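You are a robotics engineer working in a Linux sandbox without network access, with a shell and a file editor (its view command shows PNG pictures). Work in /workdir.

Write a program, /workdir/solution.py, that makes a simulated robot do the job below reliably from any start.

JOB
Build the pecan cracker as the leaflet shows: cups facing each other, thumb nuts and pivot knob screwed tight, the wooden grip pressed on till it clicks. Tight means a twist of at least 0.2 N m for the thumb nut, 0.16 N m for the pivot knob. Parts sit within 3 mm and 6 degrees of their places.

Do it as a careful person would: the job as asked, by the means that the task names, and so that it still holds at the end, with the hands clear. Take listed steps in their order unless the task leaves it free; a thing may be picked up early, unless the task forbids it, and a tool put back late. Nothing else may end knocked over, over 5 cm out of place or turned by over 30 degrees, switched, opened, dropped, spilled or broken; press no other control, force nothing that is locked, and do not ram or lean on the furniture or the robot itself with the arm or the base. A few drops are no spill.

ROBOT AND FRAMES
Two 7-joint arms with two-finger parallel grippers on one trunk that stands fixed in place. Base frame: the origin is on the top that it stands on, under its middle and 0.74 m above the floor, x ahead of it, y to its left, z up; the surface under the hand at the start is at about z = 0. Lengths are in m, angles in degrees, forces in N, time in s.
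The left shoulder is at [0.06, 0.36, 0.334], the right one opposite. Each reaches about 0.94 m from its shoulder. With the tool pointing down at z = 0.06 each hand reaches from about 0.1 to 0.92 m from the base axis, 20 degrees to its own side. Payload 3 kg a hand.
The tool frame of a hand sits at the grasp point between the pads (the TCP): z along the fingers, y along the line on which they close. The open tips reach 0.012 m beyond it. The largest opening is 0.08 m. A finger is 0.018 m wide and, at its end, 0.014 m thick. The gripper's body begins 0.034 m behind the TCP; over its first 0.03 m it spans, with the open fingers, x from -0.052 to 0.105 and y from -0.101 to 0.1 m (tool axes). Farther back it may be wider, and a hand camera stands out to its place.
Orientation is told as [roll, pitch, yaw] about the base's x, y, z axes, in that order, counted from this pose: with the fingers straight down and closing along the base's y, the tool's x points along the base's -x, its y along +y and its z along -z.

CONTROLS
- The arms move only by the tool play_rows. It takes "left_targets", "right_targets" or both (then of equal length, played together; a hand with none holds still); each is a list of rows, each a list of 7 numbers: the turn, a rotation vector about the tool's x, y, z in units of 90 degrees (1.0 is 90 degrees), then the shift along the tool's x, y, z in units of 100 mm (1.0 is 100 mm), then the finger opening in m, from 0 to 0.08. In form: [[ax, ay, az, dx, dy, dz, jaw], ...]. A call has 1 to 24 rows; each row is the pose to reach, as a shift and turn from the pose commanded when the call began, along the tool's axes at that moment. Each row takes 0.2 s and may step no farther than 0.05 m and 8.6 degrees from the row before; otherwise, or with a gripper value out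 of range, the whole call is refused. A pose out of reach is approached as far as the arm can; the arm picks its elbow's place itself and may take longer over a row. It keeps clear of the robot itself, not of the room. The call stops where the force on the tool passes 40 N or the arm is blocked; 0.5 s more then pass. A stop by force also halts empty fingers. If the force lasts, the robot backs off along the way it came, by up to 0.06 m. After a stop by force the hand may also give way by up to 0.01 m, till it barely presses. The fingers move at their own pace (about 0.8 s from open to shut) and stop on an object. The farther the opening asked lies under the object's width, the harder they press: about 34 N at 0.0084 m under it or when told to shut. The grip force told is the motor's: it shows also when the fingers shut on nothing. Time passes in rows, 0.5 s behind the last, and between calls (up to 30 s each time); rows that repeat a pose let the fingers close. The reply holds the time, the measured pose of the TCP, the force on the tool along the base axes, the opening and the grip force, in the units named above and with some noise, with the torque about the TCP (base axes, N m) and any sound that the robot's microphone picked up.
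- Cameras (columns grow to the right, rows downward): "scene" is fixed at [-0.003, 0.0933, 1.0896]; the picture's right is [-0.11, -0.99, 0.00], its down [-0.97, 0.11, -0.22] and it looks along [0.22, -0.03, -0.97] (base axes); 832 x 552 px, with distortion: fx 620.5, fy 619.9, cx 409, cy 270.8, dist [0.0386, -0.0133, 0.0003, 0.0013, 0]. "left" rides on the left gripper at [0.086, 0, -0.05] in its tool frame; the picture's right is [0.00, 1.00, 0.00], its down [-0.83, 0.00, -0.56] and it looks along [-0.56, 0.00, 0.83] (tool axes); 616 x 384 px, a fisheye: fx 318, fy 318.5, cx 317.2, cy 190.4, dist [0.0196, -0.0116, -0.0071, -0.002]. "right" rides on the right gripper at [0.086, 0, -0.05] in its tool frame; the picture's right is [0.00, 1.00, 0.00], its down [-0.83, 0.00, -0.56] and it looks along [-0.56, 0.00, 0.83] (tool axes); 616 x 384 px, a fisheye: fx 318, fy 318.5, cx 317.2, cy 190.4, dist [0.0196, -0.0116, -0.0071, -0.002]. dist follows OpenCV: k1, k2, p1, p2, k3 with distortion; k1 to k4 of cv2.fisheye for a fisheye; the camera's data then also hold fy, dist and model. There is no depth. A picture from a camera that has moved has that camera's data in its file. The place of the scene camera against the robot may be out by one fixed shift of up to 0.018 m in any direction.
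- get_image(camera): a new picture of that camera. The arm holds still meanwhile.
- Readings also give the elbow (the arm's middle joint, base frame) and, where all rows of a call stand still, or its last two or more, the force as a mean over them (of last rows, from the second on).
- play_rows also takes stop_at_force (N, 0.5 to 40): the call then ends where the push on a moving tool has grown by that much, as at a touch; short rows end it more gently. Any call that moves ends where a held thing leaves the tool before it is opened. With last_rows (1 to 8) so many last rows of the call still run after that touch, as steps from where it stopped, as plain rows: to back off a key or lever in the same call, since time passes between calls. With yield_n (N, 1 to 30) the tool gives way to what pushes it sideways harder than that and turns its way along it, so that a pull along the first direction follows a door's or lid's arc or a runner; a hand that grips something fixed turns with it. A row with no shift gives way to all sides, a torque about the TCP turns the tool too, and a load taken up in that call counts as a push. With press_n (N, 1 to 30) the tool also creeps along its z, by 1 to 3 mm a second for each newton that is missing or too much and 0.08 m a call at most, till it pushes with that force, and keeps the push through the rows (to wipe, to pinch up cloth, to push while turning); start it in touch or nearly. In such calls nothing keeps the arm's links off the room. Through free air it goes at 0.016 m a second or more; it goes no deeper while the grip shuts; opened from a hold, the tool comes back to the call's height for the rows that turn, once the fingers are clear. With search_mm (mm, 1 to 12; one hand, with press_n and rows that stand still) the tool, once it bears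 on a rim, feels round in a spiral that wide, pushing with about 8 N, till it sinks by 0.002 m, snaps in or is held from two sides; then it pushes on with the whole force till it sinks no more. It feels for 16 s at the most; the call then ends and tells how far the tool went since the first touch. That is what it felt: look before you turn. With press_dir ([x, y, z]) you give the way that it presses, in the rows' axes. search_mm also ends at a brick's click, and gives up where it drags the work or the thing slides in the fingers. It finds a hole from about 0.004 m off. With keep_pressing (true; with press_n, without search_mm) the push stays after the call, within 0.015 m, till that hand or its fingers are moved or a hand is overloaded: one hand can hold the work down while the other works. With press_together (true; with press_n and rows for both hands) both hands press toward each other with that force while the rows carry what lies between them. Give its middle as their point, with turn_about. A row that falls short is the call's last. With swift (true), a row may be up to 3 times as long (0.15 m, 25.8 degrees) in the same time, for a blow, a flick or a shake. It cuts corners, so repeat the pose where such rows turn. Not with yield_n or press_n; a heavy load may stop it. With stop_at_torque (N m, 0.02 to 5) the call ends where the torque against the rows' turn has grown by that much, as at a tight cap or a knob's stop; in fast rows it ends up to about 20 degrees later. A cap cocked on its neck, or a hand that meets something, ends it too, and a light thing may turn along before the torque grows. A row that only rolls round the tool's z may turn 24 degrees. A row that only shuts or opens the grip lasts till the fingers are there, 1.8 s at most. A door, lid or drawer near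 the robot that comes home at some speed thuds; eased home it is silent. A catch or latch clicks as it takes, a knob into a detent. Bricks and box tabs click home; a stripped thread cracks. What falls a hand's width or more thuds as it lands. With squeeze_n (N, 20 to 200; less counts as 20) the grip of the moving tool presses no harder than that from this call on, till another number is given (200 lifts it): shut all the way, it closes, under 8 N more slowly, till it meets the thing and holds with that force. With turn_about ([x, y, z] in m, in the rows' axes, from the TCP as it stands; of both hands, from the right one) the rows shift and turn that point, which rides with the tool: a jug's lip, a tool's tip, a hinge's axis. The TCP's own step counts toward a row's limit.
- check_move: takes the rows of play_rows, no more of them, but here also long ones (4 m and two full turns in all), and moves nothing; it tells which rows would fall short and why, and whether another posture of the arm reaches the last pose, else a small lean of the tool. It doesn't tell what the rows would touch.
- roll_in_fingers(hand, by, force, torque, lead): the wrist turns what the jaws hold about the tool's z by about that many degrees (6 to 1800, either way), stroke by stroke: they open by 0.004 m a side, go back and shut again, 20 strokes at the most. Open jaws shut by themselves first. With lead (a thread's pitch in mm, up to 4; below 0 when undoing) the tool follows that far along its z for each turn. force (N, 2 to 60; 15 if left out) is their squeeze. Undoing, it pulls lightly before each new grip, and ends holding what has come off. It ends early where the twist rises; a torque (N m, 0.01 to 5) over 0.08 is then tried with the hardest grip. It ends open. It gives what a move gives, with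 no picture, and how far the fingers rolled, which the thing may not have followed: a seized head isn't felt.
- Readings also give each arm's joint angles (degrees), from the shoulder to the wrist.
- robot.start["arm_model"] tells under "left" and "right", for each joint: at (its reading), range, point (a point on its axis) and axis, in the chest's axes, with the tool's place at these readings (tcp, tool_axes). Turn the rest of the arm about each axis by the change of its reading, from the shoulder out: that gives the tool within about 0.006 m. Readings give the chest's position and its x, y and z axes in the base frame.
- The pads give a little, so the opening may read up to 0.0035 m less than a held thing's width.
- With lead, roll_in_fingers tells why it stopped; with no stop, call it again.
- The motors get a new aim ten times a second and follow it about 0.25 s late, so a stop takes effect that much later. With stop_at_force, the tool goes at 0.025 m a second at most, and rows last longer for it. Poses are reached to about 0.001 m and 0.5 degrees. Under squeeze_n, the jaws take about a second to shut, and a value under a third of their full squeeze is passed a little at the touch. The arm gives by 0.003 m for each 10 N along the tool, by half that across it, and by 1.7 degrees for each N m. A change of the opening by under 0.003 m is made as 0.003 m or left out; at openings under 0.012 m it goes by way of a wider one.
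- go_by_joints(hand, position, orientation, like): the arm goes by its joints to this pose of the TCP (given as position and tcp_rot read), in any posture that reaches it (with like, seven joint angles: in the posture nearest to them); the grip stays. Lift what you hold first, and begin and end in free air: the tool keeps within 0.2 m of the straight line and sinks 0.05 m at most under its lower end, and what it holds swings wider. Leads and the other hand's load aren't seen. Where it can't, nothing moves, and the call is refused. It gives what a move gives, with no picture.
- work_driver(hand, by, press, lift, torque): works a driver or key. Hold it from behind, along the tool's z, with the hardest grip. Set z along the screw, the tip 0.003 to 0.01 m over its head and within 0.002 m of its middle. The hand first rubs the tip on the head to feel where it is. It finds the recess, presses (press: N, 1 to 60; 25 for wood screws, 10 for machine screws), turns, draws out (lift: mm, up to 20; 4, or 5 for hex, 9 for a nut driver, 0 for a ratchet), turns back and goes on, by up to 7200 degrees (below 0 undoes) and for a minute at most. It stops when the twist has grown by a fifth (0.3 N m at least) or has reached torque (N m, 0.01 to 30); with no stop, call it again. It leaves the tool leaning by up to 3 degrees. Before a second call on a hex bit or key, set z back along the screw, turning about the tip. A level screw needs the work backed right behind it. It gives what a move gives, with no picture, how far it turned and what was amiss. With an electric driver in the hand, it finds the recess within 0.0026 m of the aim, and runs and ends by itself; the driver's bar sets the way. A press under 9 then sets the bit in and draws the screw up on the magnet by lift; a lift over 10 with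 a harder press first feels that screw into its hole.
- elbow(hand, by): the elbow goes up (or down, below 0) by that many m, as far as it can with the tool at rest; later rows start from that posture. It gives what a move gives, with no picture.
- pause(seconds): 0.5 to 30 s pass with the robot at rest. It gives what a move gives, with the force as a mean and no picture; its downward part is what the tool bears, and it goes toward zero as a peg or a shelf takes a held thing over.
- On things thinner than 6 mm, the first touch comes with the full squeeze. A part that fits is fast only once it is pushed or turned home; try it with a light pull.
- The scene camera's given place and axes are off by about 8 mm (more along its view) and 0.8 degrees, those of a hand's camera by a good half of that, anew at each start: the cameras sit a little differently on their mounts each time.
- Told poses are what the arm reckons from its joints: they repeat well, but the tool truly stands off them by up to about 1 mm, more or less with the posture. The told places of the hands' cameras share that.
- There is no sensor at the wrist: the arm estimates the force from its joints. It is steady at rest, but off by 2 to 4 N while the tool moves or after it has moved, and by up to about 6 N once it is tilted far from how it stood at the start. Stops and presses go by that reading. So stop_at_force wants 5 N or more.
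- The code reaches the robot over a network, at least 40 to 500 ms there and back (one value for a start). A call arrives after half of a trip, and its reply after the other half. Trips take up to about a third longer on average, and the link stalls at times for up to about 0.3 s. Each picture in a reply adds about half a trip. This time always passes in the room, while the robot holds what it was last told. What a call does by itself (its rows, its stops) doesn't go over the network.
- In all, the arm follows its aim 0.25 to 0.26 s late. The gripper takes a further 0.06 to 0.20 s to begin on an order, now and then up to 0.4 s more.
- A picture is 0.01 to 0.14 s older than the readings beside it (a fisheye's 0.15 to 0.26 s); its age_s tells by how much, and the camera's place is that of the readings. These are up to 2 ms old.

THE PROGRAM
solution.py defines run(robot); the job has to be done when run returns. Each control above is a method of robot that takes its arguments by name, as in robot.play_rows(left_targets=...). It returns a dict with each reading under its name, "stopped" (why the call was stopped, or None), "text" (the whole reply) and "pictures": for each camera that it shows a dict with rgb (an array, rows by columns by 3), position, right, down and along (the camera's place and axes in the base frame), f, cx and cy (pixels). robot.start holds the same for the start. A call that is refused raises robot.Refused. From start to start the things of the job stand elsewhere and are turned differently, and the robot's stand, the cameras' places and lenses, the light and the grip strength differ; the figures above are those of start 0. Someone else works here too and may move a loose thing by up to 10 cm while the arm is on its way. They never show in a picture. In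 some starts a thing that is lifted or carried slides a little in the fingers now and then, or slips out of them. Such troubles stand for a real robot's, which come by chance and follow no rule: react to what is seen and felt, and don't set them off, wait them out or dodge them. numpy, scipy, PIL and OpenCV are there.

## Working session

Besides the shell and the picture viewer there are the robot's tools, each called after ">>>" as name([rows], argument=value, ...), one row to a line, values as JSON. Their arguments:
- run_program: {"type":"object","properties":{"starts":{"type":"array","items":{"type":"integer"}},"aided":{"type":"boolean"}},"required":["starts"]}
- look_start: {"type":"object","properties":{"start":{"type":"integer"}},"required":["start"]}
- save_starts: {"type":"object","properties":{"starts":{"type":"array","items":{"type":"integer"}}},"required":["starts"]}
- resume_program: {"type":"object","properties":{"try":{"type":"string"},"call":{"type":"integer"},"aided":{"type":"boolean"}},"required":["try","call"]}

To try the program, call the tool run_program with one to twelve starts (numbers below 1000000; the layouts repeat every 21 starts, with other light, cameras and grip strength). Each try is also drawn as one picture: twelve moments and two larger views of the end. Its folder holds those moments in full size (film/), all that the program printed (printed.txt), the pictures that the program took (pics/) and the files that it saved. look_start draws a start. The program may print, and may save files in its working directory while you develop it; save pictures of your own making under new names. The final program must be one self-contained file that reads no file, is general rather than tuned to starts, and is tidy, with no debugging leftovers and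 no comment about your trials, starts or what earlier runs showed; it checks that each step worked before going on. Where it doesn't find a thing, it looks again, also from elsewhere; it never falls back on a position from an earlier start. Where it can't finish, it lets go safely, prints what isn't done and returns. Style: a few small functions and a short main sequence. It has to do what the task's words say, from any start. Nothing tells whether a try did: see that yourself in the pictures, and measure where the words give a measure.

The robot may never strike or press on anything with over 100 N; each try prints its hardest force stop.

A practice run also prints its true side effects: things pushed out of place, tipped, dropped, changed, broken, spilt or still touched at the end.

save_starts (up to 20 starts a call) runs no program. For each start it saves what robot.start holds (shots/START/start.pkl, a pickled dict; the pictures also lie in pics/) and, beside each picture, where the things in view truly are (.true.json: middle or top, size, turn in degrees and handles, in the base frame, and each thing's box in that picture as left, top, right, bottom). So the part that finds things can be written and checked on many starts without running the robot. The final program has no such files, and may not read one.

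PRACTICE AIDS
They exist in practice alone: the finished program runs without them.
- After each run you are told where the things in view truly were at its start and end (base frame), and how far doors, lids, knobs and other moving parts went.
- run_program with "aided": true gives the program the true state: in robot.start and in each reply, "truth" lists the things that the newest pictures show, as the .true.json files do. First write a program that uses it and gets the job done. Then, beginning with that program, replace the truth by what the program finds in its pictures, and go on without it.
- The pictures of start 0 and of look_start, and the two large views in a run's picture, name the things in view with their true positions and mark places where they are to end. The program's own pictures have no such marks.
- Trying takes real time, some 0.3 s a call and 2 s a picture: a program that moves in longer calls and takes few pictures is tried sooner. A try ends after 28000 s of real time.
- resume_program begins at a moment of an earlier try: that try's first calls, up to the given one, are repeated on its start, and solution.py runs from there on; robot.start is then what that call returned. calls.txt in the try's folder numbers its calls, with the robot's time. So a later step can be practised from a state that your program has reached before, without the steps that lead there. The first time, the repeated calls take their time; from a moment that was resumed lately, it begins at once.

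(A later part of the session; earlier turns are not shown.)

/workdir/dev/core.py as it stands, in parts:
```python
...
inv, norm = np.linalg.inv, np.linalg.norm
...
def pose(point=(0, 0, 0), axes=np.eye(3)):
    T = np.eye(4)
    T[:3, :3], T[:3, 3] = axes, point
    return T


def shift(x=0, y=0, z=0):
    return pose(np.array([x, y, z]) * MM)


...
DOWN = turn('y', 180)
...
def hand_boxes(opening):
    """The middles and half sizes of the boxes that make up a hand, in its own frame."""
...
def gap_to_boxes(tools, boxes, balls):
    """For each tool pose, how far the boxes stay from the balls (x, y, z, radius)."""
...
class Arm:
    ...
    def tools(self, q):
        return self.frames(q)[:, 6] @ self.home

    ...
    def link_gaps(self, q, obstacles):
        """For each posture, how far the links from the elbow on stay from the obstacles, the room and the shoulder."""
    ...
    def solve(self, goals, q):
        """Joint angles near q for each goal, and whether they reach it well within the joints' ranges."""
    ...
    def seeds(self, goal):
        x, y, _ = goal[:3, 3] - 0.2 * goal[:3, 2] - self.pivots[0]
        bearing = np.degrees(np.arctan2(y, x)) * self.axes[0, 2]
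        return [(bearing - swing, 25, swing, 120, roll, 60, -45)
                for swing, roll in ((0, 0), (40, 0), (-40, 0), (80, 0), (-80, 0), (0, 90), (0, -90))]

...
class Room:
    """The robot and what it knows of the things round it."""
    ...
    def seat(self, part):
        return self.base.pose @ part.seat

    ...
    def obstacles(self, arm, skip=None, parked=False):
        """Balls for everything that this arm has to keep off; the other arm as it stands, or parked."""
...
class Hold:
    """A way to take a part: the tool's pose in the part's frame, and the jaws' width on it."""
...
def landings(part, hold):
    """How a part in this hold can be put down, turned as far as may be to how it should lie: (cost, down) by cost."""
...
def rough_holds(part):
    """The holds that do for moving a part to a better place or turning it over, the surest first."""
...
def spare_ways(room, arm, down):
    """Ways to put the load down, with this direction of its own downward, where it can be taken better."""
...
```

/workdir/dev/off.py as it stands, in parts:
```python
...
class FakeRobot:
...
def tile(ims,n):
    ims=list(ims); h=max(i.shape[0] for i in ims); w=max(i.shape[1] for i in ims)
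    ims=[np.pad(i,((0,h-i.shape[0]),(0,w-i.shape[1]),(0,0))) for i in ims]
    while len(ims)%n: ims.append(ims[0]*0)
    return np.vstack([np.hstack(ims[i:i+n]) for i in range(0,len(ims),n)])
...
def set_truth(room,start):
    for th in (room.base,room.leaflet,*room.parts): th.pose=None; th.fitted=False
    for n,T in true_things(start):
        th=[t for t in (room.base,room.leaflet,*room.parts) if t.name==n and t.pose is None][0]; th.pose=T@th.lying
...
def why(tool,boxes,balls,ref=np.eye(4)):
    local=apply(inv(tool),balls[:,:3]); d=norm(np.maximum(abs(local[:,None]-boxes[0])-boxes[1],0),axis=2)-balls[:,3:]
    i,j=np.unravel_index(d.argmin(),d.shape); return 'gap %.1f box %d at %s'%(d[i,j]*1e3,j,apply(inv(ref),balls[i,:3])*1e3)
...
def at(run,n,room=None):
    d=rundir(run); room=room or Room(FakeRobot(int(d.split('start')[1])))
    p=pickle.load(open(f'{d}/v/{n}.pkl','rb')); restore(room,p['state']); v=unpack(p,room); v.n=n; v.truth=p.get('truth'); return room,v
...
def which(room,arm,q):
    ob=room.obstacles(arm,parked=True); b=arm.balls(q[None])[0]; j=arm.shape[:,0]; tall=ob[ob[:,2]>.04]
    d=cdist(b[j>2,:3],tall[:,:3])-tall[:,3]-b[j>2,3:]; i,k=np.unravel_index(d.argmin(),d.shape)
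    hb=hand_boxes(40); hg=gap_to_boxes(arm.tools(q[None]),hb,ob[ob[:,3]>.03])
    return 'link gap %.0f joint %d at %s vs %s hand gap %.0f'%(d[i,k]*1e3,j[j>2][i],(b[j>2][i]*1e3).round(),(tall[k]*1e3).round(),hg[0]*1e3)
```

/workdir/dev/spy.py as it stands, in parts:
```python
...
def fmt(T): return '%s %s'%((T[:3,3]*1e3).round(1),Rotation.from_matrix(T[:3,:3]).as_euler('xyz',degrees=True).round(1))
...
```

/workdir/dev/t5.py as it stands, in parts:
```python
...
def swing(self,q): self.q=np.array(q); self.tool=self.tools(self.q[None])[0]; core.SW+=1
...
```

```bash
cd /workdir && for s in 4 20 18; do echo "== $s"; grep -h "best_sighting\|@@\|!! TROUBLE in \(install\|recover\|true_up\)\|over 40\|passed 40\|passes\|leant" runs/028_start$s/log.txt | sed 's/array//; s/, (\[0\.[0-9]*, -*0\.[0-9]*, 0\.007\], -*[0-9.]*, 0)//g' | cut -c1-210; done
```

```text
== 4
@@ DROP ram [ 190. -107.   81.]
!! TROUBLE in install ram : it slipped out of the fingers
   best_sighting ram [169, 172] 0.81 ([165.0, -108.0, 16.0], 'lean 0', ([-0.,  0.,  1.])) | TRUE [([0.166, -0.108, 0.017], 3.0, 0)] 7.4s
@@ DROP thumb nut [372. -53. 128.]
!! TROUBLE in install thumb nut : it slipped out of the fingers
   best_sighting thumb nut [298, 301] 0.36 ([465.0, -73.0, 9.0], 'lean 16', ([ 0.25, -0.11,  0.96])) | TRUE [([0.144, 0.144, 0.007], 19.0, 0), ([0.468, -0.074, 0.013], -90.0, 90)] 1.6s
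   best_sighting thumb nut [305, 308] 0.42 ([468.0, -74.0, 13.0], 'lean 99', ([-0.99, -0.01, -0.16])) | TRUE [([0.144, 0.144, 0.007], 19.0, 0), ([0.468, -0.074, 0.013], -90.0, 90)] 2.4s
   best_sighting thumb nut [311, 314, 305, 308] 0.59 ([467.0, -74.0, 13.0], 'lean 90', ([-1., -0., -0.])) | TRUE [([0.144, 0.144, 0.007], 19.0, 0), ([0.468, -0.074, 0.013], -90.0, 90)] 2.3s
   best_sighting thumb nut [328, 331] 0.53 ([467.0, -93.0, 12.0], 'lean 90', ([-1., -0., -0.])) | TRUE [([0.144, 0.144, 0.007], 19.0, 0), ([0.468, -0.094, 0.013], -90.0, 90)] 1.7s
   best_sighting thumb nut [334, 337, 328, 331] 0.53 ([467.0, -93.0, 13.0], 'lean 90', ([-1., -0., -0.])) | TRUE [([0.144, 0.144, 0.007], 19.0, 0), ([0.468, -0.094, 0.013], -90.0, 90)] 2.3s
   best_sighting thumb nut [351, 355] 0.42 ([325.0, 96.0, 21.0], 'lean 5', ([0.08, 0.03, 1.  ])) | TRUE [([0.144, 0.144, 0.007], 19.0, 0), ([0.468, -0.087, 0.013], -90.0, 90)] 1.4s
   best_sighting thumb nut [358, 361, 351, 355] 0.14 ([324.0, 96.0, 21.0], 'lean 5', ([0.08, 0.03, 1.  ])) | TRUE [([0.144, 0.144, 0.007], 19.0, 0), ([0.468, -0.087, 0.013], -90.0, 90)] 1.4s
   best_sighting thumb nut [364, 368] 0.41 ([467.0, -88.0, 12.0], 'lean 90', ([-1., -0., -0.])) | TRUE [([0.144, 0.144, 0.007], 19.0, 0), ([0.468, -0.087, 0.013], -90.0, 90)] 2.5s
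   best_sighting thumb nut [371, 375, 364, 368] 0.56 ([467.0, -87.0, 13.0], 'lean 90', ([-1.,  0., -0.])) | TRUE [([0.144, 0.144, 0.007], 19.0, 0), ([0.468, -0.087, 0.013], -90.0, 90)] 2.6s
   best_sighting thumb nut [389, 392] 0.49 ([467.0, -106.0, 12.0], 'lean 87', ([-1.  , -0.01,  0.05])) | TRUE [([0.144, 0.144, 0.007], 19.0, 0), ([0.468, -0.107, 0.013], -90.0, 90)] 1.7s
   best_sighting thumb nut [395, 398, 389, 392] 0.49 ([467.0, -106.0, 12.0], 'lean 90', ([-1.,  0., -0.])) | TRUE [([0.144, 0.144, 0.007], 19.0, 0), ([0.468, -0.107, 0.013], -90.0, 90)] 2.5s
   best_sighting thumb nut [412, 415] 0.34 ([463.0, -107.0, 7.0], 'lean 0', ([ 0., -0.,  1.])) | TRUE [([0.144, 0.144, 0.007], 19.0, 0), ([0.468, -0.107, 0.013], -90.0, 90)] 1.5s
   best_sighting thumb nut [418, 422] 0.42 ([467.0, -107.0, 13.0], 'lean 90', ([-1.,  0., -0.])) | TRUE [([0.144, 0.144, 0.007], 19.0, 0), ([0.468, -0.107, 0.013], -90.0, 90)] 3.0s
   best_sighting thumb nut [425, 428, 418, 422] 0.59 ([467.0, -107.0, 12.0], 'lean 90', ([-1., -0., -0.])) | TRUE [([0.144, 0.144, 0.007], 19.0, 0), ([0.468, -0.107, 0.013], -90.0, 90)] 2.5s
   best_sighting thumb nut [444, 447] 0.45 ([467.0, -108.0, 13.0], 'lean 90', ([-1., -0., -0.])) | TRUE [([0.144, 0.144, 0.007], 19.0, 0), ([0.468, -0.107, 0.013], -90.0, 90)] 1.4s
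   best_sighting thumb nut [450, 453, 444, 447] 0.54 ([467.0, -108.0, 13.0], 'lean 90', ([-1.,  0., -0.])) | TRUE [([0.144, 0.144, 0.007], 19.0, 0), ([0.468, -0.107, 0.013], -90.0, 90)] 2.2s
!! TROUBLE in install thumb nut : the place is out of reach
   best_sighting thumb nut [456, 459] 0.53 ([467.0, -107.0, 13.0], 'lean 90', ([-1.,  0., -0.])) | TRUE [([0.144, 0.144, 0.007], 19.0, 0), ([0.468, -0.107, 0.013], -90.0, 90)] 1.8s
   best_sighting thumb nut [473, 477] 0.45 ([467.0, -83.0, 13.0], 'lean 91', ([-1.  ,  0.  , -0.02])) | TRUE [([0.144, 0.144, 0.007], 19.0, 0), ([0.468, -0.083, 0.013], -90.0, 90)] 1.5s
   best_sighting thumb nut [480, 483, 473, 477] 0.54 ([467.0, -83.0, 13.0], 'lean 91', ([-1.  ,  0.  , -0.02])) | TRUE [([0.144, 0.144, 0.007], 19.0, 0), ([0.468, -0.083, 0.013], -90.0, 90)] 2.3s
   best_sighting thumb nut [498, 501] 0.51 ([467.0, -60.0, 12.0], 'lean 90', ([-1., -0., -0.])) | TRUE [([0.144, 0.144, 0.007], 19.0, 0), ([0.468, -0.06, 0.013], 90.0, 90)] 1.6s
   best_sighting thumb nut [504, 507, 498, 501] 0.50 ([467.0, -60.0, 12.0], 'lean 90', ([-1.,  0., -0.])) | TRUE [([0.144, 0.144, 0.007], 19.0, 0), ([0.468, -0.06, 0.013], 90.0, 90)] 2.6s
   best_sighting thumb nut [521, 526] 0.52 ([467.0, -60.0, 12.0], 'lean 90', ([-1., -0., -0.])) | TRUE [([0.144, 0.144, 0.007], 19.0, 0), ([0.468, -0.06, 0.013], 90.0, 90)] 1.4s
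   best_sighting thumb nut [529, 532, 521, 526] 0.54 ([467.0, -60.0, 13.0], 'lean 90', ([-1.,  0., -0.])) | TRUE [([0.144, 0.144, 0.007], 19.0, 0), ([0.468, -0.06, 0.013], 90.0, 90)] 2.2s
   best_sighting thumb nut [545, 548] 0.52 ([467.0, -60.0, 12.0], 'lean 91', ([-1.  ,  0.  , -0.02])) | TRUE [([0.144, 0.144, 0.007], 19.0, 0), ([0.468, -0.06, 0.013], 90.0, 90)] 1.3s
   best_sighting thumb nut [551, 554, 545, 548] 0.52 ([467.0, -60.0, 12.0], 'lean 91', ([-1.  ,  0.  , -0.02])) | TRUE [([0.144, 0.144, 0.007], 19.0, 0), ([0.468, -0.06, 0.013], 90.0, 90)] 2.2s
   best_sighting thumb nut [568, 571] 0.51 ([467.0, -40.0, 12.0], 'lean 90', ([-1., -0., -0.])) | TRUE [([0.144, 0.144, 0.007], 19.0, 0), ([0.468, -0.04, 0.013], 90.0, 90)] 1.4s
   best_sighting thumb nut [574, 577, 568, 571] 0.55 ([467.0, -39.0, 13.0], 'lean 90', ([-1.,  0., -0.])) | TRUE [([0.144, 0.144, 0.007], 19.0, 0), ([0.468, -0.04, 0.013], 90.0, 90)] 2.2s
!! TROUBLE in install thumb nut : the place is out of reach
   best_sighting thumb nut [618, 621] 0.62 ([467.0, -39.0, 12.0], 'lean 90', ([-1.,  0., -0.])) | TRUE [([0.144, 0.144, 0.007], 19.0, 0), ([0.468, -0.04, 0.013], 90.0, 90)] 1.6s
   best_sighting thumb nut [636, 639] 0.38 ([464.0, -40.0, 13.0], 'lean 87', ([-1.  ,  0.01,  0.04])) | TRUE [([0.144, 0.144, 0.007], 19.0, 0), ([0.468, -0.04, 0.013], 90.0, 90)] 1.7s
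   best_sighting thumb nut [643, 647] 0.44 ([467.0, -40.0, 13.0], 'lean 90', ([-1.,  0., -0.])) | TRUE [([0.144, 0.144, 0.007], 19.0, 0), ([0.468, -0.04, 0.013], 90.0, 90)] 2.9s
   best_sighting thumb nut [650, 653, 643, 647] 0.58 ([467.0, -40.0, 12.0], 'lean 90', ([-1.,  0., -0.])) | TRUE [([0.144, 0.144, 0.007], 19.0, 0), ([0.468, -0.04, 0.013], 90.0, 90)] 2.6s
   best_sighting thumb nut [668, 671] 0.40 ([463.0, -35.0, 12.0], 'lean 90', ([-1., -0., -0.])) | TRUE [([0.144, 0.144, 0.007], 19.0, 0), ([0.468, -0.035, 0.013], 89.0, 90)] 1.6s
   best_sighting thumb nut [674, 677, 668, 671] 0.43 ([463.0, -35.0, 13.0], 'lean 90', ([-1., -0., -0.])) | TRUE [([0.144, 0.144, 0.007], 19.0, 0), ([0.468, -0.035, 0.013], 89.0, 90)] 2.1s
   best_sighting thumb nut [691, 694] 0.45 ([324.0, 96.0, 19.0], 'lean 3', ([ 0.06, -0.  ,  1.  ])) | TRUE [([0.144, 0.144, 0.007], 19.0, 0), ([0.468, -0.027, 0.013], -90.0, 90)] 1.4s
   best_sighting thumb nut [697, 700, 691, 694] 0.19 ([308.0, 95.0, 12.0], 'lean 90', ([-1.,  0.,  0.])) | TRUE [([0.144, 0.144, 0.007], 19.0, 0), ([0.468, -0.027, 0.013], -90.0, 90)] 1.9s
   best_sighting thumb nut [704, 708] 0.46 ([467.0, -27.0, 12.0], 'lean 90', ([-1., -0., -0.])) | TRUE [([0.144, 0.144, 0.007], 19.0, 0), ([0.468, -0.027, 0.013], -90.0, 90)] 2.8s
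   best_sighting thumb nut [711, 714, 704, 708] 0.55 ([467.0, -27.0, 12.0], 'lean 90', ([-1., -0., -0.])) | TRUE [([0.144, 0.144, 0.007], 19.0, 0), ([0.468, -0.027, 0.013], -90.0, 90)] 2.5s
   best_sighting thumb nut [729, 732] 0.49 ([467.0, -21.0, 12.0], 'lean 90', ([-1., -0., -0.])) | TRUE [([0.144, 0.144, 0.007], 19.0, 0), ([0.468, -0.021, 0.013], -91.0, 90)] 1.4s
   best_sighting thumb nut [735, 738, 729, 732] 0.48 ([467.0, -21.0, 12.0], 'lean 90', ([-1.,  0., -0.])) | TRUE [([0.144, 0.144, 0.007], 19.0, 0), ([0.468, -0.021, 0.013], -91.0, 90)] 1.8s
   best_sighting thumb nut [752, 755] 0.55 ([467.0, -0.0, 12.0], 'lean 91', ([-1.  ,  0.  , -0.02])) | TRUE [([0.144, 0.144, 0.007], 19.0, 0), ([0.468, 0.0, 0.013], -90.0, 90)] 1.1s
   best_sighting thumb nut [758, 762, 752, 755] 0.58 ([467.0, 0.0, 13.0], 'lean 91', ([-1.  ,  0.  , -0.02])) | TRUE [([0.144, 0.144, 0.007], 19.0, 0), ([0.468, 0.0, 0.013], -90.0, 90)] 1.6s
!! TROUBLE in install thumb nut : the place is out of reach
   best_sighting thumb nut [765, 768] 0.47 ([467.0, 0.0, 13.0], 'lean 90', ([-1.,  0.,  0.])) | TRUE [([0.144, 0.144, 0.007], 19.0, 0), ([0.468, 0.0, 0.013], -90.0, 90)] 1.1s
   best_sighting thumb nut [782, 785] 0.39 ([463.0, 7.0, 12.0], 'lean 90', ([-1.,  0., -0.])) | TRUE [([0.144, 0.144, 0.007], 19.0, 0), ([0.468, 0.007, 0.013], -91.0, 90)] 1.0s
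   best_sighting thumb nut [788, 792] 0.46 ([467.0, 7.0, 13.0], 'lean 90', ([-1.,  0., -0.])) | TRUE [([0.144, 0.144, 0.007], 19.0, 0), ([0.468, 0.007, 0.013], -91.0, 90)] 2.6s
   best_sighting thumb nut [795, 798, 788, 792] 0.53 ([467.0, 7.0, 12.0], 'lean 90', ([-1.,  0., -0.])) | TRUE [([0.144, 0.144, 0.007], 19.0, 0), ([0.468, 0.007, 0.013], -91.0, 90)] 2.3s
   best_sighting thumb nut [812, 815] 0.50 ([468.0, 27.0, 12.0], 'lean 90', ([-1., -0., -0.])) | TRUE [([0.144, 0.144, 0.007], 19.0, 0), ([0.468, 0.027, 0.013], 90.0, 90)] 1.4s
   best_sighting thumb nut [818, 821, 812, 815] 0.55 ([467.0, 27.0, 12.0], 'lean 90', ([-1.,  0., -0.])) | TRUE [([0.144, 0.144, 0.007], 19.0, 0), ([0.468, 0.027, 0.013], 90.0, 90)] 2.1s
   best_sighting thumb nut [849, 852] 0.71 ([456.0, 123.0, 7.0], 'lean 0', ([ 0., -0.,  1.])) | TRUE [([0.144, 0.144, 0.007], 19.0, 0)] 1.2s
@@ DROP thumb nut [ 409. -146.  136.]
!! TROUBLE in install thumb nut : it slipped out of the fingers
   best_sighting thumb nut [958, 961] 0.79 ([487.0, -153.0, 7.0], 'lean 0', ([-0., -0.,  1.])) | TRUE [([0.488, -0.153, 0.007], -150.0, 0), ([0.356, -0.019, 0.066], 85.0, 0)] 1.3s
   best_sighting thumb nut [964, 968, 958, 961] 0.78 ([487.0, -153.0, 7.0], 'lean 0', ([-0., -0.,  1.])) | TRUE [([0.488, -0.153, 0.007], -150.0, 0), ([0.356, -0.019, 0.066], 85.0, 0)] 1.8s
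@@ DROP lever [ 352. -462.   81.]
!! TROUBLE in install lever : it slipped out of the fingers
   best_sighting lever [1220, 1223] 0.77 ([348.0, -462.0, 12.0], 'lean 0', ([ 0., -0.,  1.])) | TRUE [([0.349, -0.462, 0.013], -89.0, 0)] 11.6s
@@ DROP grip [ 323. -571.   83.]
!! TROUBLE in install grip : it slipped out of the fingers
   best_sighting grip [1479, 1482] 0.50 ([384.0, -559.0, 14.0], 'lean 77', ([-0.97,  0.02,  0.22])) | TRUE [([0.385, -0.559, 0.014], 122.0, 76)] 1.6s
   best_sighting grip [1485, 1488, 1479, 1482] 0.58 ([385.0, -559.0, 13.0], 'lean 77', ([-0.97,  0.02,  0.22])) | TRUE [([0.385, -0.559, 0.014], 122.0, 76)] 1.8s
== 20
@@ DROP shell pan [140. 146. 104.]
!! TROUBLE in install shell pan : it slipped out of the fingers
   best_sighting shell pan [93, 96] 0.82 ([120.0, 149.0, 4.0], 'lean 0', ([-0.,  0.,  1.])) | TRUE [([0.119, 0.149, 0.006], 64.0, 0)] 4.3s
!! TROUBLE in install shell pan : it slipped out of the fingers
   best_sighting shell pan [115, 118] 0.75 ([122.0, 147.0, 4.0], 'lean 0', ([ 0., -0.,  1.])) | TRUE [([0.121, 0.148, 0.006], 65.0, 0)] 4.1s
   best_sighting ram [255, 258] 0.75 ([469.0, 151.0, 17.0], 'lean 0', ([0., 0., 1.])) | TRUE [([0.468, 0.151, 0.017], -88.0, 0)] 7.2s
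   best_sighting ram [272, 275] 0.77 ([469.0, 72.0, 17.0], 'lean 0', ([ 0., -0.,  1.])) | TRUE [([0.468, 0.071, 0.017], -88.0, 0)] 7.5s
   best_sighting ram [289, 292] 0.82 ([465.0, 149.0, 16.0], 'lean 0', ([ 0., -0.,  1.])) | TRUE [([0.464, 0.147, 0.017], -88.0, 0)] 7.1s
   best_sighting ram [306, 309] 0.72 ([465.0, 69.0, 17.0], 'lean 0', ([ 0., -0.,  1.])) | TRUE [([0.465, 0.068, 0.017], -88.0, 0)] 6.8s
   best_sighting ram [324, 327] 0.84 ([466.0, -11.0, 17.0], 'lean 0', ([ 0., -0.,  1.])) | TRUE [([0.465, -0.012, 0.017], -88.0, 0)] 7.5s
!! TROUBLE in install ram : the place is out of reach
   best_sighting ram [330, 333] 0.68 ([466.0, -12.0, 16.0], 'lean 0', ([-0., -0.,  1.])) | TRUE [([0.465, -0.012, 0.017], -88.0, 0)] 6.5s
   best_sighting ram [347, 350] 0.82 ([464.0, 72.0, 17.0], 'lean 0', ([0., 0., 1.])) | TRUE [([0.463, 0.071, 0.017], -88.0, 0)] 7.7s
   best_sighting ram [363, 366] 0.69 ([468.0, 156.0, 16.0], 'lean 0', ([ 0., -0.,  1.])) | TRUE [([0.467, 0.155, 0.017], -88.0, 0)] 7.0s
   best_sighting ram [379, 382] 0.84 ([469.0, 78.0, 16.0], 'lean 0', ([ 0., -0.,  1.])) | TRUE [([0.469, 0.076, 0.017], -88.0, 0)] 7.0s
   best_sighting ram [396, 399] 0.76 ([468.0, 154.0, 17.0], 'lean 0', ([ 0., -0.,  1.])) | TRUE [([0.468, 0.153, 0.017], -88.0, 0)] 7.2s
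   best_sighting ram [412, 415] 0.76 ([468.0, 75.0, 17.0], 'lean 0', ([-0.,  0.,  1.])) | TRUE [([0.467, 0.074, 0.017], -88.0, 0)] 7.4s
!! TROUBLE in install ram : the place is out of reach
   best_sighting ram [418, 421] 0.81 ([468.0, 75.0, 17.0], 'lean 0', ([ 0., -0.,  1.])) | TRUE [([0.467, 0.074, 0.017], -88.0, 0)] 7.8s
   best_sighting ram [435, 438] 0.74 ([467.0, 24.0, 16.0], 'lean 0', ([-0., -0.,  1.])) | TRUE [([0.467, 0.022, 0.017], -88.0, 0)] 7.9s
   best_sighting ram [452, 455] 0.76 ([471.0, 56.0, 17.0], 'lean 0', ([-0.,  0.,  1.])) | TRUE [([0.471, 0.056, 0.017], -89.0, 0)] 7.1s
   best_sighting ram [458, 461, 452, 455] 0.78 ([472.0, 56.0, 17.0], 'lean 0', ([0., 0., 1.])) | TRUE [([0.471, 0.056, 0.017], -89.0, 0)] 8.6s
   best_sighting ram [477, 480] 0.74 ([472.0, 137.0, 16.0], 'lean 0', ([0., 0., 1.])) | TRUE [([0.472, 0.135, 0.017], -89.0, 0)] 6.6s
   best_sighting ram [495, 498] 0.74 ([471.0, 212.0, 17.0], 'lean 0', ([0., 0., 1.])) | TRUE [([0.47, 0.212, 0.017], -90.0, 0)] 5.4s
   best_sighting ram [516, 519] 0.82 ([471.0, 134.0, 17.0], 'lean 0', ([0., 0., 1.])) | TRUE [([0.47, 0.133, 0.017], -90.0, 0)] 7.7s
!! TROUBLE in install ram : the place is out of reach
   best_sighting ram [562, 565] 0.81 ([471.0, 133.0, 17.0], 'lean 0', ([0., 0., 1.])) | TRUE [([0.47, 0.133, 0.017], -90.0, 0)] 7.3s
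   best_sighting ram [581, 584] 0.73 ([471.0, 205.0, 16.0], 'lean 0', ([0., 0., 1.])) | TRUE [([0.471, 0.204, 0.017], -90.0, 0)] 6.9s
   best_sighting ram [600, 603] 0.77 ([473.0, 124.0, 17.0], 'lean 0', ([0., 0., 1.])) | TRUE [([0.472, 0.123, 0.017], -90.0, 0)] 6.7s
   best_sighting ram [619, 622] 0.76 ([474.0, 45.0, 16.0], 'lean 0', ([ 0., -0.,  1.])) | TRUE [([0.474, 0.044, 0.017], -90.0, 0)] 7.0s
   best_sighting ram [637, 641] 0.79 ([474.0, -34.0, 17.0], 'lean 0', ([-0., -0.,  1.])) | TRUE [([0.474, -0.034, 0.017], -91.0, 0)] 7.0s
   best_sighting ram [655, 658] 0.76 ([476.0, 48.0, 17.0], 'lean 0', ([-0., -0.,  1.])) | TRUE [([0.476, 0.048, 0.017], -91.0, 0)] 5.7s
!! TROUBLE in install ram : the place is out of reach
   best_sighting ram [661, 664] 0.66 ([476.0, 48.0, 16.0], 'lean 0', ([-0., -0.,  1.])) | TRUE [([0.476, 0.048, 0.017], -91.0, 0)] 6.6s
   best_sighting ram [679, 682] 0.79 ([457.0, -25.0, 16.0], 'lean 0', ([-0., -0.,  1.])) | TRUE [([0.456, -0.026, 0.017], -91.0, 0)] 5.9s
   best_sighting ram [698, 701] 0.82 ([457.0, 40.0, 16.0], 'lean 0', ([ 0., -0.,  1.])) | TRUE [([0.456, 0.04, 0.017], -91.0, 0)] 7.8s
   best_sighting ram [714, 717] 0.79 ([454.0, 121.0, 17.0], 'lean 0', ([ 0., -0.,  1.])) | TRUE [([0.453, 0.121, 0.017], -91.0, 0)] 5.4s
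   best_sighting ram [731, 734] 0.80 ([458.0, 38.0, 16.0], 'lean 0', ([ 0., -0.,  1.])) | TRUE [([0.457, 0.038, 0.017], -91.0, 0)] 7.2s
   best_sighting ram [748, 751] 0.42 ([441.0, 39.0, 17.0], 'lean 0', ([-0.,  0.,  1.])) | TRUE [([0.442, 0.038, 0.018], -91.0, 48)] 7.8s
   best_sighting ram [754, 757, 748, 751] 0.48 ([441.0, 39.0, 19.0], 'lean 0', ([-0., -0.,  1.])) | TRUE [([0.442, 0.038, 0.018], -91.0, 48)] 9.1s
!! TROUBLE in install ram : the place is out of reach
   best_sighting ram [760, 763] 0.49 ([441.0, 39.0, 19.0], 'lean 0', ([-0., -0.,  1.])) | TRUE [([0.442, 0.038, 0.018], -91.0, 48)] 6.3s
   best_sighting ram [777, 780] 0.81 ([472.0, -9.0, 17.0], 'lean 0', ([-0.,  0.,  1.])) | TRUE [([0.471, -0.01, 0.017], -94.0, 0)] 6.4s
!! TROUBLE in install ram : the hand met something
   best_sighting ram [832, 835] 0.79 ([474.0, 74.0, 17.0], 'lean 0', ([-0., -0.,  1.])) | TRUE [([0.473, 0.073, 0.017], -94.0, 0)] 6.7s
   best_sighting ram [848, 851] 0.75 ([475.0, 119.0, 17.0], 'lean 0', ([-0., -0.,  1.])) | TRUE [([0.474, 0.118, 0.017], -94.0, 0)] 6.9s
   best_sighting ram [854, 857, 848, 851] 0.71 ([475.0, 119.0, 17.0], 'lean 0', ([-0., -0.,  1.])) | TRUE [([0.474, 0.118, 0.017], -94.0, 0)] 7.7s
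   best_sighting ram [872, 875] 0.73 ([476.0, 175.0, 16.0], 'lean 0', ([0., 0., 1.])) | TRUE [([0.476, 0.175, 0.017], -94.0, 0)] 7.4s
   best_sighting ram [888, 891] 0.70 ([457.0, 250.0, 17.0], 'lean 0', ([ 0., -0.,  1.])) | TRUE [([0.457, 0.249, 0.017], -94.0, 0)] 6.7s
@@ DROP keeper plate [360.  20. 135.]
!! TROUBLE in install keeper plate : it slipped out of the fingers
   best_sighting keeper plate [993, 996] 0.62 ([361.0, 24.0, 61.0], 'lean 0', ([0., 0., 1.])) | TRUE [([0.361, 0.024, 0.061], -92.0, 2)] 3.0s
   best_sighting keeper plate [999, 1002, 993, 996] 0.66 ([361.0, 24.0, 61.0], 'lean 0', ([0., 0., 1.])) | TRUE [([0.361, 0.024, 0.061], -92.0, 2)] 4.0s
@@ DROP spacer [418. -31. 133.]
!! TROUBLE in install spacer : it slipped out of the fingers
   best_sighting spacer [1393, 1396] 0.88 ([498.0, -57.0, 10.0], 'lean 0', ([-0.,  0.,  1.])) | TRUE [([0.498, -0.058, 0.01], 46.0, 180)] 1.5s
   best_sighting spacer [1399, 1403, 1393, 1396] 0.91 ([498.0, -57.0, 10.0], 'lean 0', ([-0., -0.,  1.])) | TRUE [([0.498, -0.058, 0.01], 46.0, 180)] 2.2s
@@ DROP pivot knob [ 117. -183.  101.]
!! TROUBLE in install pivot knob : it slipped out of the fingers
   best_sighting pivot knob [1521, 1524] 0.87 ([73.0, -205.0, 7.0], 'lean 0', ([0., 0., 1.])) | TRUE [([0.072, -0.206, 0.008], 96.0, 0)] 1.6s
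   best_sighting pivot knob [1530, 1536, 1521, 1524] 0.89 ([73.0, -205.0, 7.0], 'lean 0', ([0., 0., 1.])) | TRUE [([0.072, -0.206, 0.008], 96.0, 0)] 2.2s
@@ DROP grip [211. -77. 103.]
!! TROUBLE in install grip : it slipped out of the fingers
   best_sighting grip [1771, 1774] 0.58 ([206.0, -177.0, 13.0], 'lean 79', ([-0.98, -0.05,  0.18])) | TRUE [([0.205, -0.178, 0.013], 135.0, 75)] 1.9s
   best_sighting grip [1777, 1780, 1771, 1774] 0.66 ([206.0, -177.0, 13.0], 'lean 79', ([-0.98, -0.05,  0.18])) | TRUE [([0.205, -0.178, 0.013], 135.0, 75)] 2.4s
== 18
!! TROUBLE in install shell pan : it is not where it was
   best_sighting shell pan [83, 86] 0.87 ([336.0, 394.0, 7.0], 'lean 180', ([-0.,  0., -1.])) | TRUE [([0.336, 0.393, 0.006], -103.0, 0)] 4.3s
   best_sighting shell pan [89, 92, 83, 86] 0.83 ([336.0, 394.0, 5.0], 'lean 0', ([ 0., -0.,  1.])) | TRUE [([0.336, 0.393, 0.006], -103.0, 0)] 6.0s
   best_sighting ram [225, 230] 0.78 ([166.0, 184.0, 17.0], 'lean 0', ([ 0., -0.,  1.])) | TRUE [([0.167, 0.183, 0.017], 56.0, 0)] 7.4s
@@ DROP ram [166. 185.  81.]
!! TROUBLE in install ram : it slipped out of the fingers
   best_sighting ram [255, 260] 0.75 ([165.0, 185.0, 17.0], 'lean 0', ([-0., -0.,  1.])) | TRUE [([0.167, 0.184, 0.017], 56.0, 0)] 7.0s
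@@ DROP thumb nut [375. 282. 129.]
!! TROUBLE in install thumb nut : it slipped out of the fingers
   best_sighting thumb nut [400, 403] 0.77 ([375.0, 283.0, 66.0], 'lean 0', ([ 0., -0.,  1.])) | TRUE [([0.237, 0.252, 0.007], -81.0, 0), ([0.376, 0.281, 0.066], 111.0, 0)] 1.5s
   best_sighting thumb nut [406, 409, 400, 403] 0.78 ([375.0, 282.0, 67.0], 'lean 0', ([ 0., -0.,  1.])) | TRUE [([0.237, 0.252, 0.007], -81.0, 0), ([0.376, 0.281, 0.066], 111.0, 0)] 2.3s
!! TROUBLE in install thumb nut : it is not on its thread
   best_sighting thumb nut [433, 436] 0.80 ([404.0, 297.0, 31.0], 'lean 0', ([-0., -0.,  1.])) | TRUE [([0.237, 0.252, 0.007], -81.0, 0), ([0.404, 0.296, 0.034], -158.0, 180)] 2.0s
   best_sighting thumb nut [439, 442, 433, 436] 0.82 ([404.0, 297.0, 31.0], 'lean 0', ([ 0., -0.,  1.])) | TRUE [([0.237, 0.252, 0.007], -81.0, 0), ([0.404, 0.296, 0.034], -158.0, 180)] 2.3s
!! TROUBLE in install thumb nut : it is not where it was
   best_sighting thumb nut [518, 521] 0.69 ([459.0, -59.0, 5.0], 'lean 0', ([-0., -0.,  1.])) | TRUE [] 1.3s
!! TROUBLE in install thumb nut : it does not get tight
   best_sighting thumb nut [675, 678] 0.63 ([369.0, 266.0, 62.0], 'lean 0', ([-0., -0.,  1.])) | TRUE [([0.237, 0.252, 0.007], -81.0, 0), ([0.37, 0.265, 0.066], 77.0, 180)] 1.4s
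!! TROUBLE in install thumb nut : the fingers did not close on it
   best_sighting thumb nut [698, 701] 0.66 ([370.0, 267.0, 62.0], 'lean 0', ([-0.,  0.,  1.])) | TRUE [([0.237, 0.252, 0.007], -81.0, 0), ([0.37, 0.266, 0.066], 77.0, 180)] 1.7s
!! TROUBLE in install thumb nut : it is not where it was
   best_sighting thumb nut [776, 779] 0.76 ([440.0, -280.0, 4.0], 'lean 0', ([-0.,  0.,  1.])) | TRUE [([0.237, 0.252, 0.007], -81.0, 0), ([0.44, -0.281, 0.007], -76.0, 180)] 1.4s
   best_sighting thumb nut [797, 800] 0.69 ([473.0, -224.0, 5.0], 'lean 0', ([-0.,  0.,  1.])) | TRUE [([0.237, 0.252, 0.007], -81.0, 0), ([0.474, -0.226, 0.007], -76.0, 180)] 1.4s
!! TROUBLE in install thumb nut : the hand cannot turn
   best_sighting thumb nut [836, 839] 0.80 ([370.0, 266.0, 62.0], 'lean 0', ([0., 0., 1.])) | TRUE [([0.237, 0.252, 0.007], -81.0, 0), ([0.371, 0.265, 0.066], -55.0, 180)] 1.4s
!! TROUBLE in install thumb nut : the fingers did not close on it
   best_sighting thumb nut [859, 862] 0.62 ([371.0, 266.0, 63.0], 'lean 0', ([-0., -0.,  1.])) | TRUE [([0.237, 0.252, 0.007], -81.0, 0), ([0.371, 0.265, 0.066], -56.0, 180)] 1.3s
!! TROUBLE in install thumb nut : it is not where it was
```

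```bash
cd /workdir && ls -d runs/*start20; grep -h -A8 "install ram" runs/02[0-7]_start20/log.txt | cut -c1-200 | head -12; grep -h "the force on the tool passed\|passed the limit\|force limit\|40 N" runs/028_start*/log.txt | cut -c1-330 | head; cd dev; export OPENBLAS_NUM_THREADS=1; cat > t26.py <<'E'
from t5 import *
room=Room(FakeRobot(20)); set_truth(room,20)
for a in room.arms: a.swing(a.rest)
for p in room.parts[:2]: p.pose=room.seat(p); p.fitted=True
p=room.parts[2]
H=rough_holds(p)
for arm in room.arms:
  ob=room.obstacles(arm,parked=True); out=[]
  for h in H:
    g=p.pose@h.tool; b=hand_boxes(h.width+9)
    gaps=gap_to_boxes([g,shift(z=30)@g,shift(z=65)@g],b,ob)*1e3
    out.append((gaps.min(),h,g,b,[0,30,65][gaps.argmin()]))
  out.sort(key=lambda o:-o[0]+o[1].cost/3)
  for gap,h,g,b,z in out[:10]:
    sd=np.array(arm.seeds(g),float); q,ok=arm.solve(np.tile(g,(len(sd),1,1)),sd)
    print(arm.side,fmt(g@DOWN),round(h.cost,1),round(h.width),z,why(shift(z=z)@g,b,ob),ok.sum(),(arm.link_gaps(q[ok],ob)*1e3).round())
E
python3 t26.py
```

```text
runs/011_start20
runs/028_start20
    > 832 1607s r play_rows 12x[0 0 0]  @ [369.7 263.9  72.3] [-0.1, 0.2, -136.8] w32.3 F [-0.5, -0.2, 0.1] T -0.02 [39, 50, 30, 90, -30, 48, -143] stopped in row 12 (right hand): the force on the tool passed its limit at 40 N (the readings are from after the stop); the commanded pose is now the measured one
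    > 672 1968s l play_rows 8x[0. 0. 0.] {'press_n': 4, 'press_dir': [0.005235963831419703, 0.0017453044413689104, 0.9999847691815926]} @ [475.7   5.7  45.9] [-0.1, -0.2, 134.2] w0.0 F [2.5, -0.3, -0.1] T -0.18 [36, 29, 4, 127, -4, 24, -182] stopped in row 4 (left hand): the force on the tool passed its limit at 40 N (the readin
    > 790 2454s l play_rows 4x[  0.   0. -30.]  @ [468.8  27.8  46. ] [0.0, 0.0, -34.1] w8.0 F [2.2, 1.0, 2.2] T -0.19 [40, 27, -1, 131, 1, 22, 4] stopped in row 2 (left hand): the force on the tool passed its limit at 45 N (the readings are from after the stop); the commanded pose is now the measured one
    > 836 2247s r go_by_joints   @ [468.4  80.   61.4] [-0.8, 17.3, 65.0] w24.5 F [0.8, -1.0, 1.2] T -0.2 [49, 39, -1, 101, -6, 56, -12] stopped (right hand): the force on the tool passed its limit at 40 N (the readings are from after the stop); the commanded pose is now the measured one
left [465.3  29.7  35.9] [   0.   15. -148.] 7.1 8 0 gap 4.6 box 9 at [472.31  29.5   26.67] 7 [85. 85. 85. 85. 83. 85. 85.]
left [465.3  29.7  35.9] [  0. -15.  32.] 7.1 8 0 gap 4.6 box 6 at [472.31  29.5   26.67] 4 [85. 85. 83. 83.]
left [473.6  30.   35.9] [  0.  15. -28.] 7.1 8 0 gap 4.5 box 9 at [471.27  35.76  26.67] 7 [60. 60. 60. 60. 60. 60. 60.]
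left [466.1  28.7  35.9] [   0.   15. -133.] 7.1 8 0 gap 4.5 box 6 at [466.46  34.95  26.67] 7 [90. 90. 90. 90. 89. 90. 90.]
left [471.5  34.5  35.9] [   0.   15. -133.] 6.7 8 0 gap 4.2 box 6 at [461.43  38.2   18.  ] 7 [91. 91. 91. 91. 88. 91. 91.]
left [475.3  30.9  35.9] [ -0.  15. -13.] 7.1 8 0 gap 4.3 box 6 at [478.57  22.84  18.  ] 7 [56. 56. 56. 56. 56. 56. 56.]
left [463.6  30.5  35.9] [   0.   15. -163.] 7.1 8 0 gap 4.3 box 9 at [460.88  22.22  18.  ] 7 [80. 80. 80. 80. 78. 80. 80.]
left [463.6  30.5  35.9] [ -0. -15.  17.] 7.1 8 0 gap 4.3 box 6 at [460.88  22.22  18.  ] 7 [80. 80. 80. 80. 77. 75. 80.]
left [467.1  34.4  34. ] [  0.  -0. 137.] 6.3 8 0 gap 4.0 box 9 at [466.78  22.43  18.  ] 5 [99. 99. 98. 92. 99.]
left [467.1  34.4  34. ] [ -0.  -0. -43.] 6.3 8 0 gap 4.0 box 9 at [476.37  54.3   18.  ] 7 [99. 99. 98. 93. 97. 98. 99.]
right [465.3  29.7  35.9] [   0.   15. -148.] 7.1 8 0 gap 4.6 box 9 at [472.31  29.5   26.67] 6 [80. 85. 84. 85. 84. 85.]
right [465.3  29.7  35.9] [  0. -15.  32.] 7.1 8 0 gap 4.6 box 6 at [472.31  29.5   26.67] 7 [80. 85. 85. 85. 84. 80. 85.]
right [473.6  30.   35.9] [  0.  15. -28.] 7.1 8 0 gap 4.5 box 9 at [471.27  35.76  26.67] 7 [60. 60. 60. 53. 60. 60. 60.]
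right [466.1  28.7  35.9] [   0.   15. -133.] 7.1 8 0 gap 4.5 box 6 at [466.46  34.95  26.67] 4 [79. 82. 86. 80.]
right [471.5  34.5  35.9] [   0.   15. -133.] 6.7 8 0 gap 4.2 box 6 at [461.43  38.2   18.  ] 4 [78. 81. 85. 77.]
right [475.3  30.9  35.9] [ -0.  15. -13.] 7.1 8 0 gap 4.3 box 6 at [478.57  22.84  18.  ] 7 [56. 56. 56. 48. 56. 56. 56.]
right [463.6  30.5  35.9] [   0.   15. -163.] 7.1 8 0 gap 4.3 box 9 at [460.88  22.22  18.  ] 7 [80. 80. 80. 80. 80. 76. 80.]
right [463.6  30.5  35.9] [ -0. -15.  17.] 7.1 8 0 gap 4.3 box 6 at [460.88  22.22  18.  ] 7 [80. 80. 80. 80. 80. 77. 80.]
right [467.1  34.4  34. ] [  0.  -0. 137.] 6.3 8 0 gap 4.0 box 9 at [466.78  22.43  18.  ] 7 [99. 91. 99. 82. 99. 99. 90.]
right [467.1  34.4  34. ] [ -0.  -0. -43.] 6.3 8 0 gap 4.0 box 9 at [476.37  54.3   18.  ] 7 [99. 92. 99. 82. 99. 99. 87.]grep: runs/02[0-7]_start20/log.txt: No such file or directory
```

```bash
cd /workdir && for a in "4 ^....>.830 8" "20 ^....>.668 9" "20 ^....>.783 10"; do set -- $a; echo "== $a"; grep -h -B6 -A$3 "$2" runs/028_start$1/log.txt | grep -v "look\|merit" | sed -e "s/'press_dir.*}/}/" -e 's/stopped in row \([0-9]*\) ([a-z]* hand): the force on the tool changed by as much as was asked.*/TOUCH/' | cut -c1-250; done
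```

```text
== 4 ^....>.830 8
== 20 ^....>.668 9
== 20 ^....>.783 10
```

```bash
cd /workdir && f(){ echo "== $1 $2"; grep -h -B$3 -A$4 "^    > $2 " runs/028_start$1/log.txt | grep -v "look\|merit" | sed -e "s/'press_dir.*}/}/" -e 's/stopped in row \([0-9]*\) ([a-z]* hand): the force on the tool changed by as much as was asked.*/TOUCH/' | cut -c1-230; }; f 20 672 12 4; f 20 790 14 2; f 4 836 10 8
```

```text
== 20 672
   direct_ways ram 0 [] 0.1s
   rough_ways ram 40 [('l', 8.8, 26), ('l', 9.0, 26), ('l', 9.0, 26)] 15.4s
   blocker ram None
   direct_ways ram 430 [('l', 2.7, 0), ('l', 3.0, 0), ('l', 3.0, 0)] 30.2s
# 664 drag ram
    > 665 1953s r go_by_joints   @ [ 419.7 -499.8  420. ] [0.1, 0.1, -0.1] w8.0 F [1.4, -1.1, -0.3] T 0.01 [-22, -31, 0, 136, 0, 75, -21] 
    > 666 1957s l go_by_joints   @ [475.4   3.6 115.2] [0.1, 0.2, 133.6] w8.0 F [1.3, 1.2, -1.2] T -0.14 [37, 20, 4, 128, -2, 32, -184] 
    > 667 1958s l play_rows 1x[0. 0. 0.]  @ [475.7   3.6 115.4] [0.1, 0.1, 133.6] w0.0 F [1.6, 1.2, -1.0] T -0.03  
   fit ram [669] (4, 4, 0.5) -> 0.54 moved [0.3 0.9 0.1] [0.  0.  0.4]
    > 670 1960s l play_rows 3x[-1.  -1.2  8.1] {'stop_at_force': 8} @ [475.7   5.7 106.8] [0.1, 0.2, 133.6] w0.0 F [0.8, 1.3, -0.1] T -0.04  
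    > 671 1964s l play_rows 15x[ 0.3  0.1 56.5] {'stop_at_force': 8} @ [476.    5.1  50.4] [-0.1, -0.3, 134.1] w0.0 F [2.8, 0.0, -0.4] T -0.08  
    > 672 1968s l play_rows 8x[0. 0. 0.] {'press_n': 4, } @ [475.7   5.7  45.9] [-0.1, -0.2, 134.2] w0.0 F [2.5, -0.3, -0.1] T -0.18 [36, 29, 4, 127, -4, 24, -182] stopped in row 4 (left hand): the force on the tool passed its lim
    > 673 1972s l play_rows 16x[41.  68.7 -0.3] {'press_n': 4, } @ [455.  -71.6  45.8] [-0.2, -0.2, 134.2] w0.0 F [0.3, 3.1, 3.0] T -0.06  
# 673 let_go left
    > 674 1973s l play_rows 1x[-0.  0.  0.]  @ [455.  -71.5  45.9] [-0.2, -0.2, 134.2] w8.0 F [1.2, 1.8, -1.6] T -0.16  
    > 675 1974s l play_rows 4x[ -0.1  -0.1 -30. ]  @ [454.6 -71.9  73.8] [-0.2, -0.2, 134.2] w8.0 F [1.2, 0.2, -1.8] T -0.28  
== 20 790
   rough_ways ram 64 [('l', 8.1, 26), ('l', 8.3, 26), ('l', 8.4, 26)] 12.8s
   blocker ram None
   direct_ways ram 492 [('l', 2.6, 0), ('l', 2.6, 0), ('l', 2.6, 0)] 35.4s
# 780 drag ram
    > 781 2436s l go_by_joints   @ [468.7 -52.8 116.2] [0.0, 0.0, -34.0] w8.0 F [0.8, 0.4, -0.4] T 0.01 [46, 24, -1, 121, 1, 35, 11] 
    > 782 2437s l play_rows 1x[-0. -0.  0.]  @ [468.6 -52.8 116.1] [0.0, 0.0, -34.1] w0.0 F [0.8, 0.3, -0.4] T 0.01  
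   fit ram [784] (4, 4, 0.5) -> 0.83 moved [ 0.3 -0.1 -0.1] [0.  0.  0.1]
    > 785 2439s l play_rows 3x[-0.3  0.3  8.4] {'stop_at_force': 8} @ [468.9 -53.1 107.7] [0.0, 0.0, -34.1] w0.0 F [1.7, 0.8, 0.5] T -0.02  
    > 786 2443s l play_rows 15x[ 0.1  0.4 56.9] {'stop_at_force': 8} @ [468.9 -52.   50.6] [0.0, 0.0, -34.1] w0.0 F [2.3, 0.9, 0.5] T 0.02  
    > 787 2448s l play_rows 8x[0. 0. 0.] {'press_n': 4, } @ [469.2 -52.4  45.8] [0.0, 0.0, -34.1] w0.0 F [1.6, 0.9, 3.5] T -0.09  
    > 788 2452s l play_rows 16x[44.9 66.2  0. ] {'press_n': 4, } @ [468.9  27.6  46. ] [-0.1, -0.1, -34.1] w0.0 F [1.3, -3.9, 4.2] T -0.15  
# 788 let_go left
    > 789 2453s l play_rows 1x[0. 0. 0.]  @ [469.   27.7  46. ] [0.0, 0.0, -34.1] w8.0 F [2.1, -0.8, 3.6] T -0.16  
    > 790 2454s l play_rows 4x[  0.   0. -30.]  @ [468.8  27.8  46. ] [0.0, 0.0, -34.1] w8.0 F [2.2, 1.0, 2.2] T -0.19 [40, 27, -1, 131, 1, 22, 4] stopped in row 2 (left hand): the force on the tool passed its limit at 45 N (the r
!! TROUBLE in let_go left : the hand met something
!! TROUBLE in drag ram : the hand met something
== 4 836
    > 828 2232s r play_rows 15x[15.3  0.2 55.4] {'stop_at_force': 8} @ [459.3  26.9  16.6] [0.1, -14.9, -0.8] w43.9 F [-0.4, -1.5, 1.6] T -0.06  
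   fit thumb nut [826, 830] (1.5, 1.5, 0.5) -> 0.65 moved [ 0. -0. -0.] [-0. -0. -0.]
    > 831 2235s r play_rows 1x[0.  0.2 0.5] {'stop_at_force': 8} @ [459.   26.8  15.7] [0.0, -14.9, -0.8] w43.9 F [-0.9, -1.8, 1.7] T -0.05  
    > 832 2236s r play_rows 1x[-0.  0.  0.]  @ [458.8  27.   15.7] [-0.2, -15.2, -0.4] w24.5 F [-0.3, -1.3, 1.0] T -0.06  
   fit thumb nut [834] (0.3, 0.5, 0.2) -> 0.33 moved [-0.  -0.1 -0. ] [ 0. -0. -0.]
    > 835 2240s r play_rows 4x[-17.   -0.2 -62.7]  @ [458.9  27.   80.4] [-0.1, -15.3, -0.4] w24.5 F [0.4, -2.1, -1.1] T -0.21  
# 835 set_aside right
   spare_ways right 4 [('r', 1.3, 34), ('r', 1.4, 34), ('r', 1.4, 34)] 4.5s
    > 836 2247s r go_by_joints   @ [468.4  80.   61.4] [-0.8, 17.3, 65.0] w24.5 F [0.8, -1.0, 1.2] T -0.2 [49, 39, -1, 101, -6, 56, -12] stopped (right hand): the force on the tool passed its limit at 40 N (the readings are from a
    > 837 2249s r go_by_joints   @ [446.4 102.4  84.7] [-0.9, 17.2, 64.9] w24.5 F [2.0, -2.1, 0.6] T -0.16 [51, 37, 0, 100, -6, 59, -10] 
    > 838 2250s r go_by_joints   @ [422.9 125.3 107.3] [-0.9, 17.2, 64.8] w24.5 F [1.2, -1.6, 1.1] T -0.21 [53, 36, 1, 99, -5, 62, -7] 
    > 839 2252s r go_by_joints   @ [460.4 148.4 113.3] [0.3, 54.1, 150.1] w24.5 F [-2.1, -0.5, -1.1] T -0.12 [81, 42, -20, 100, -50, 58, -50] 
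    > 840 2253s r go_by_joints   @ [460.6 119.9  84.4] [0.2, 54.1, 149.9] w24.5 F [-2.6, 0.9, -0.4] T -0.06 [80, 42, -21, 105, -53, 54, -46] 
# 842 check_hold right
   fit thumb nut [842] (0.2, 0.2, 0.2) -> 0.34 moved [-0.  -0.1 -0.1] [-0. -0.  0.]
   fit thumb nut [842] (3, 0.4, 3) -> 0.89 moved [-0.6  0.7 -1.1] [-0.  0. -0.]
```

```bash
cd /workdir/dev && export OPENBLAS_NUM_THREADS=1; cat > t27.py <<'E'
from off import *
room,v=at('028_start4',834); arm=room.arms[1]; part=arm.load
print(arm.q.round(), fmt(room.leaflet.pose))
arm.q=arm.solve((shift(z=65)@arm.tools(arm.q[None])[0])[None],arm.q[None])[0][0]; arm.tool=arm.tools(arm.q[None])[0]
ways=spare_ways(room,arm,landings(part,Hold(inv(arm.held),arm.width))[0][1]); ob=room.obstacles(arm)
for w in ways[:2]:
    print('way',w.q.round(),fmt(w.goal@DOWN))
w=ways[0]
Q=np.linspace(arm.q,w.q,12)
for q,g in zip(Q,arm.gaps(Q,ob)):
    T=arm.tools(q[None])[0]; print(q.round(),fmt(T@DOWN),round(g*1e3),why(T,hand_boxes(25),ob))
q=np.array([49,39,-1,101,-6,56,-12.]); T=arm.tools(q[None])[0]; print(fmt(T@DOWN),why(T,hand_boxes(25),ob),which(room,arm,q))
E
python3 t27.py
```

```text
[ 60.  35. -16. 129. -19.   7.  67.] [ 605.8 -149.1    0. ] [  0.   -0.  -88.2]
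way [ 73.  52. -13.  83. -34.  81. -42.] [459.9 120.1  19.7] [ -0.   54.  119.6]
way [ 82.  43. -23. 105. -51.  53. -47.] [459.9 120.   19.7] [ -0.   54.  149.6]
[ 60.  25. -16. 132. -19.  14.  65.] [459.4  26.5  80.2] [ -0.3 -15.2  -0.5] 39 gap 38.9 box 3 at [336.26  -0.04  58.91]
[ 61.  28. -16. 127. -20.  20.  55.] [462.3  37.2  73.3] [ -7.6 -13.6  12.3] 34 gap 34.2 box 3 at [354.92 -15.92  66.29]
[ 63.  30. -15. 123. -22.  27.  46.] [464.8  47.2  67.7] [-14.1 -10.2  24.4] 32 gap 31.9 box 3 at [354.92 -15.92  66.29]
[ 64.  32. -15. 118. -23.  33.  36.] [467.   56.6  63.6] [-19.6  -5.   35.5] 36 gap 36.0 box 3 at [358.59   1.79  58.92]
[ 65.  35. -15. 114. -24.  39.  26.] [468.8  65.4  61. ] [-23.6   1.4  45.8] 33 gap 36.0 box 6 at [525.67  46.12  31.4 ]
[ 66.  37. -15. 110. -26.  45.  16.] [470.1  73.9  60. ] [-26.3   8.8  55.2] 31 gap 30.7 box 0 at [582.42  60.26 113.04]
[ 67.  40. -14. 105. -27.  51.   7.] [470.7  82.1  60.4] [-27.4  16.8  64.1] 33 gap 33.2 box 0 at [582.42  60.26 113.04]
[ 68.  42. -14. 101. -28.  57.  -3.] [470.6  90.   62.4] [-26.9  25.1  72.9] 36 gap 42.5 box 6 at [531.31  58.66  36.53]
[ 69.  45. -14.  96. -30.  63. -13.] [469.7  97.8  65.9] [-24.5  33.4  82.1] 40 gap 49.2 box 6 at [540.1   58.93  49.09]
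[ 70.  47. -14.  92. -31.  69. -22.] [467.7 105.4  70.9] [-19.7  41.4  92.4] 46 gap 57.9 box 6 at [540.1   58.93  49.09]
[ 71.  50. -13.  87. -32.  75. -32.] [464.5 112.8  77.2] [-11.8  48.5 104.6] 54 gap 66.9 box 0 at [318.52 103.34  13.98]
[ 73.  52. -13.  83. -34.  81. -42.] [459.9 120.1  84.7] [  0.   54.  119.6] 63 gap 80.3 box 6 at [547.26  59.16  62.8 ]
[472.4  77.7  63.8] [-1.1 16.8 64. ] gap -6.0 box 0 at [575.27  60.04  99.34] link gap 95 joint 5 at [491. 122. 224.  52.] vs [618.  61. 163.   6.] hand gap 100
```

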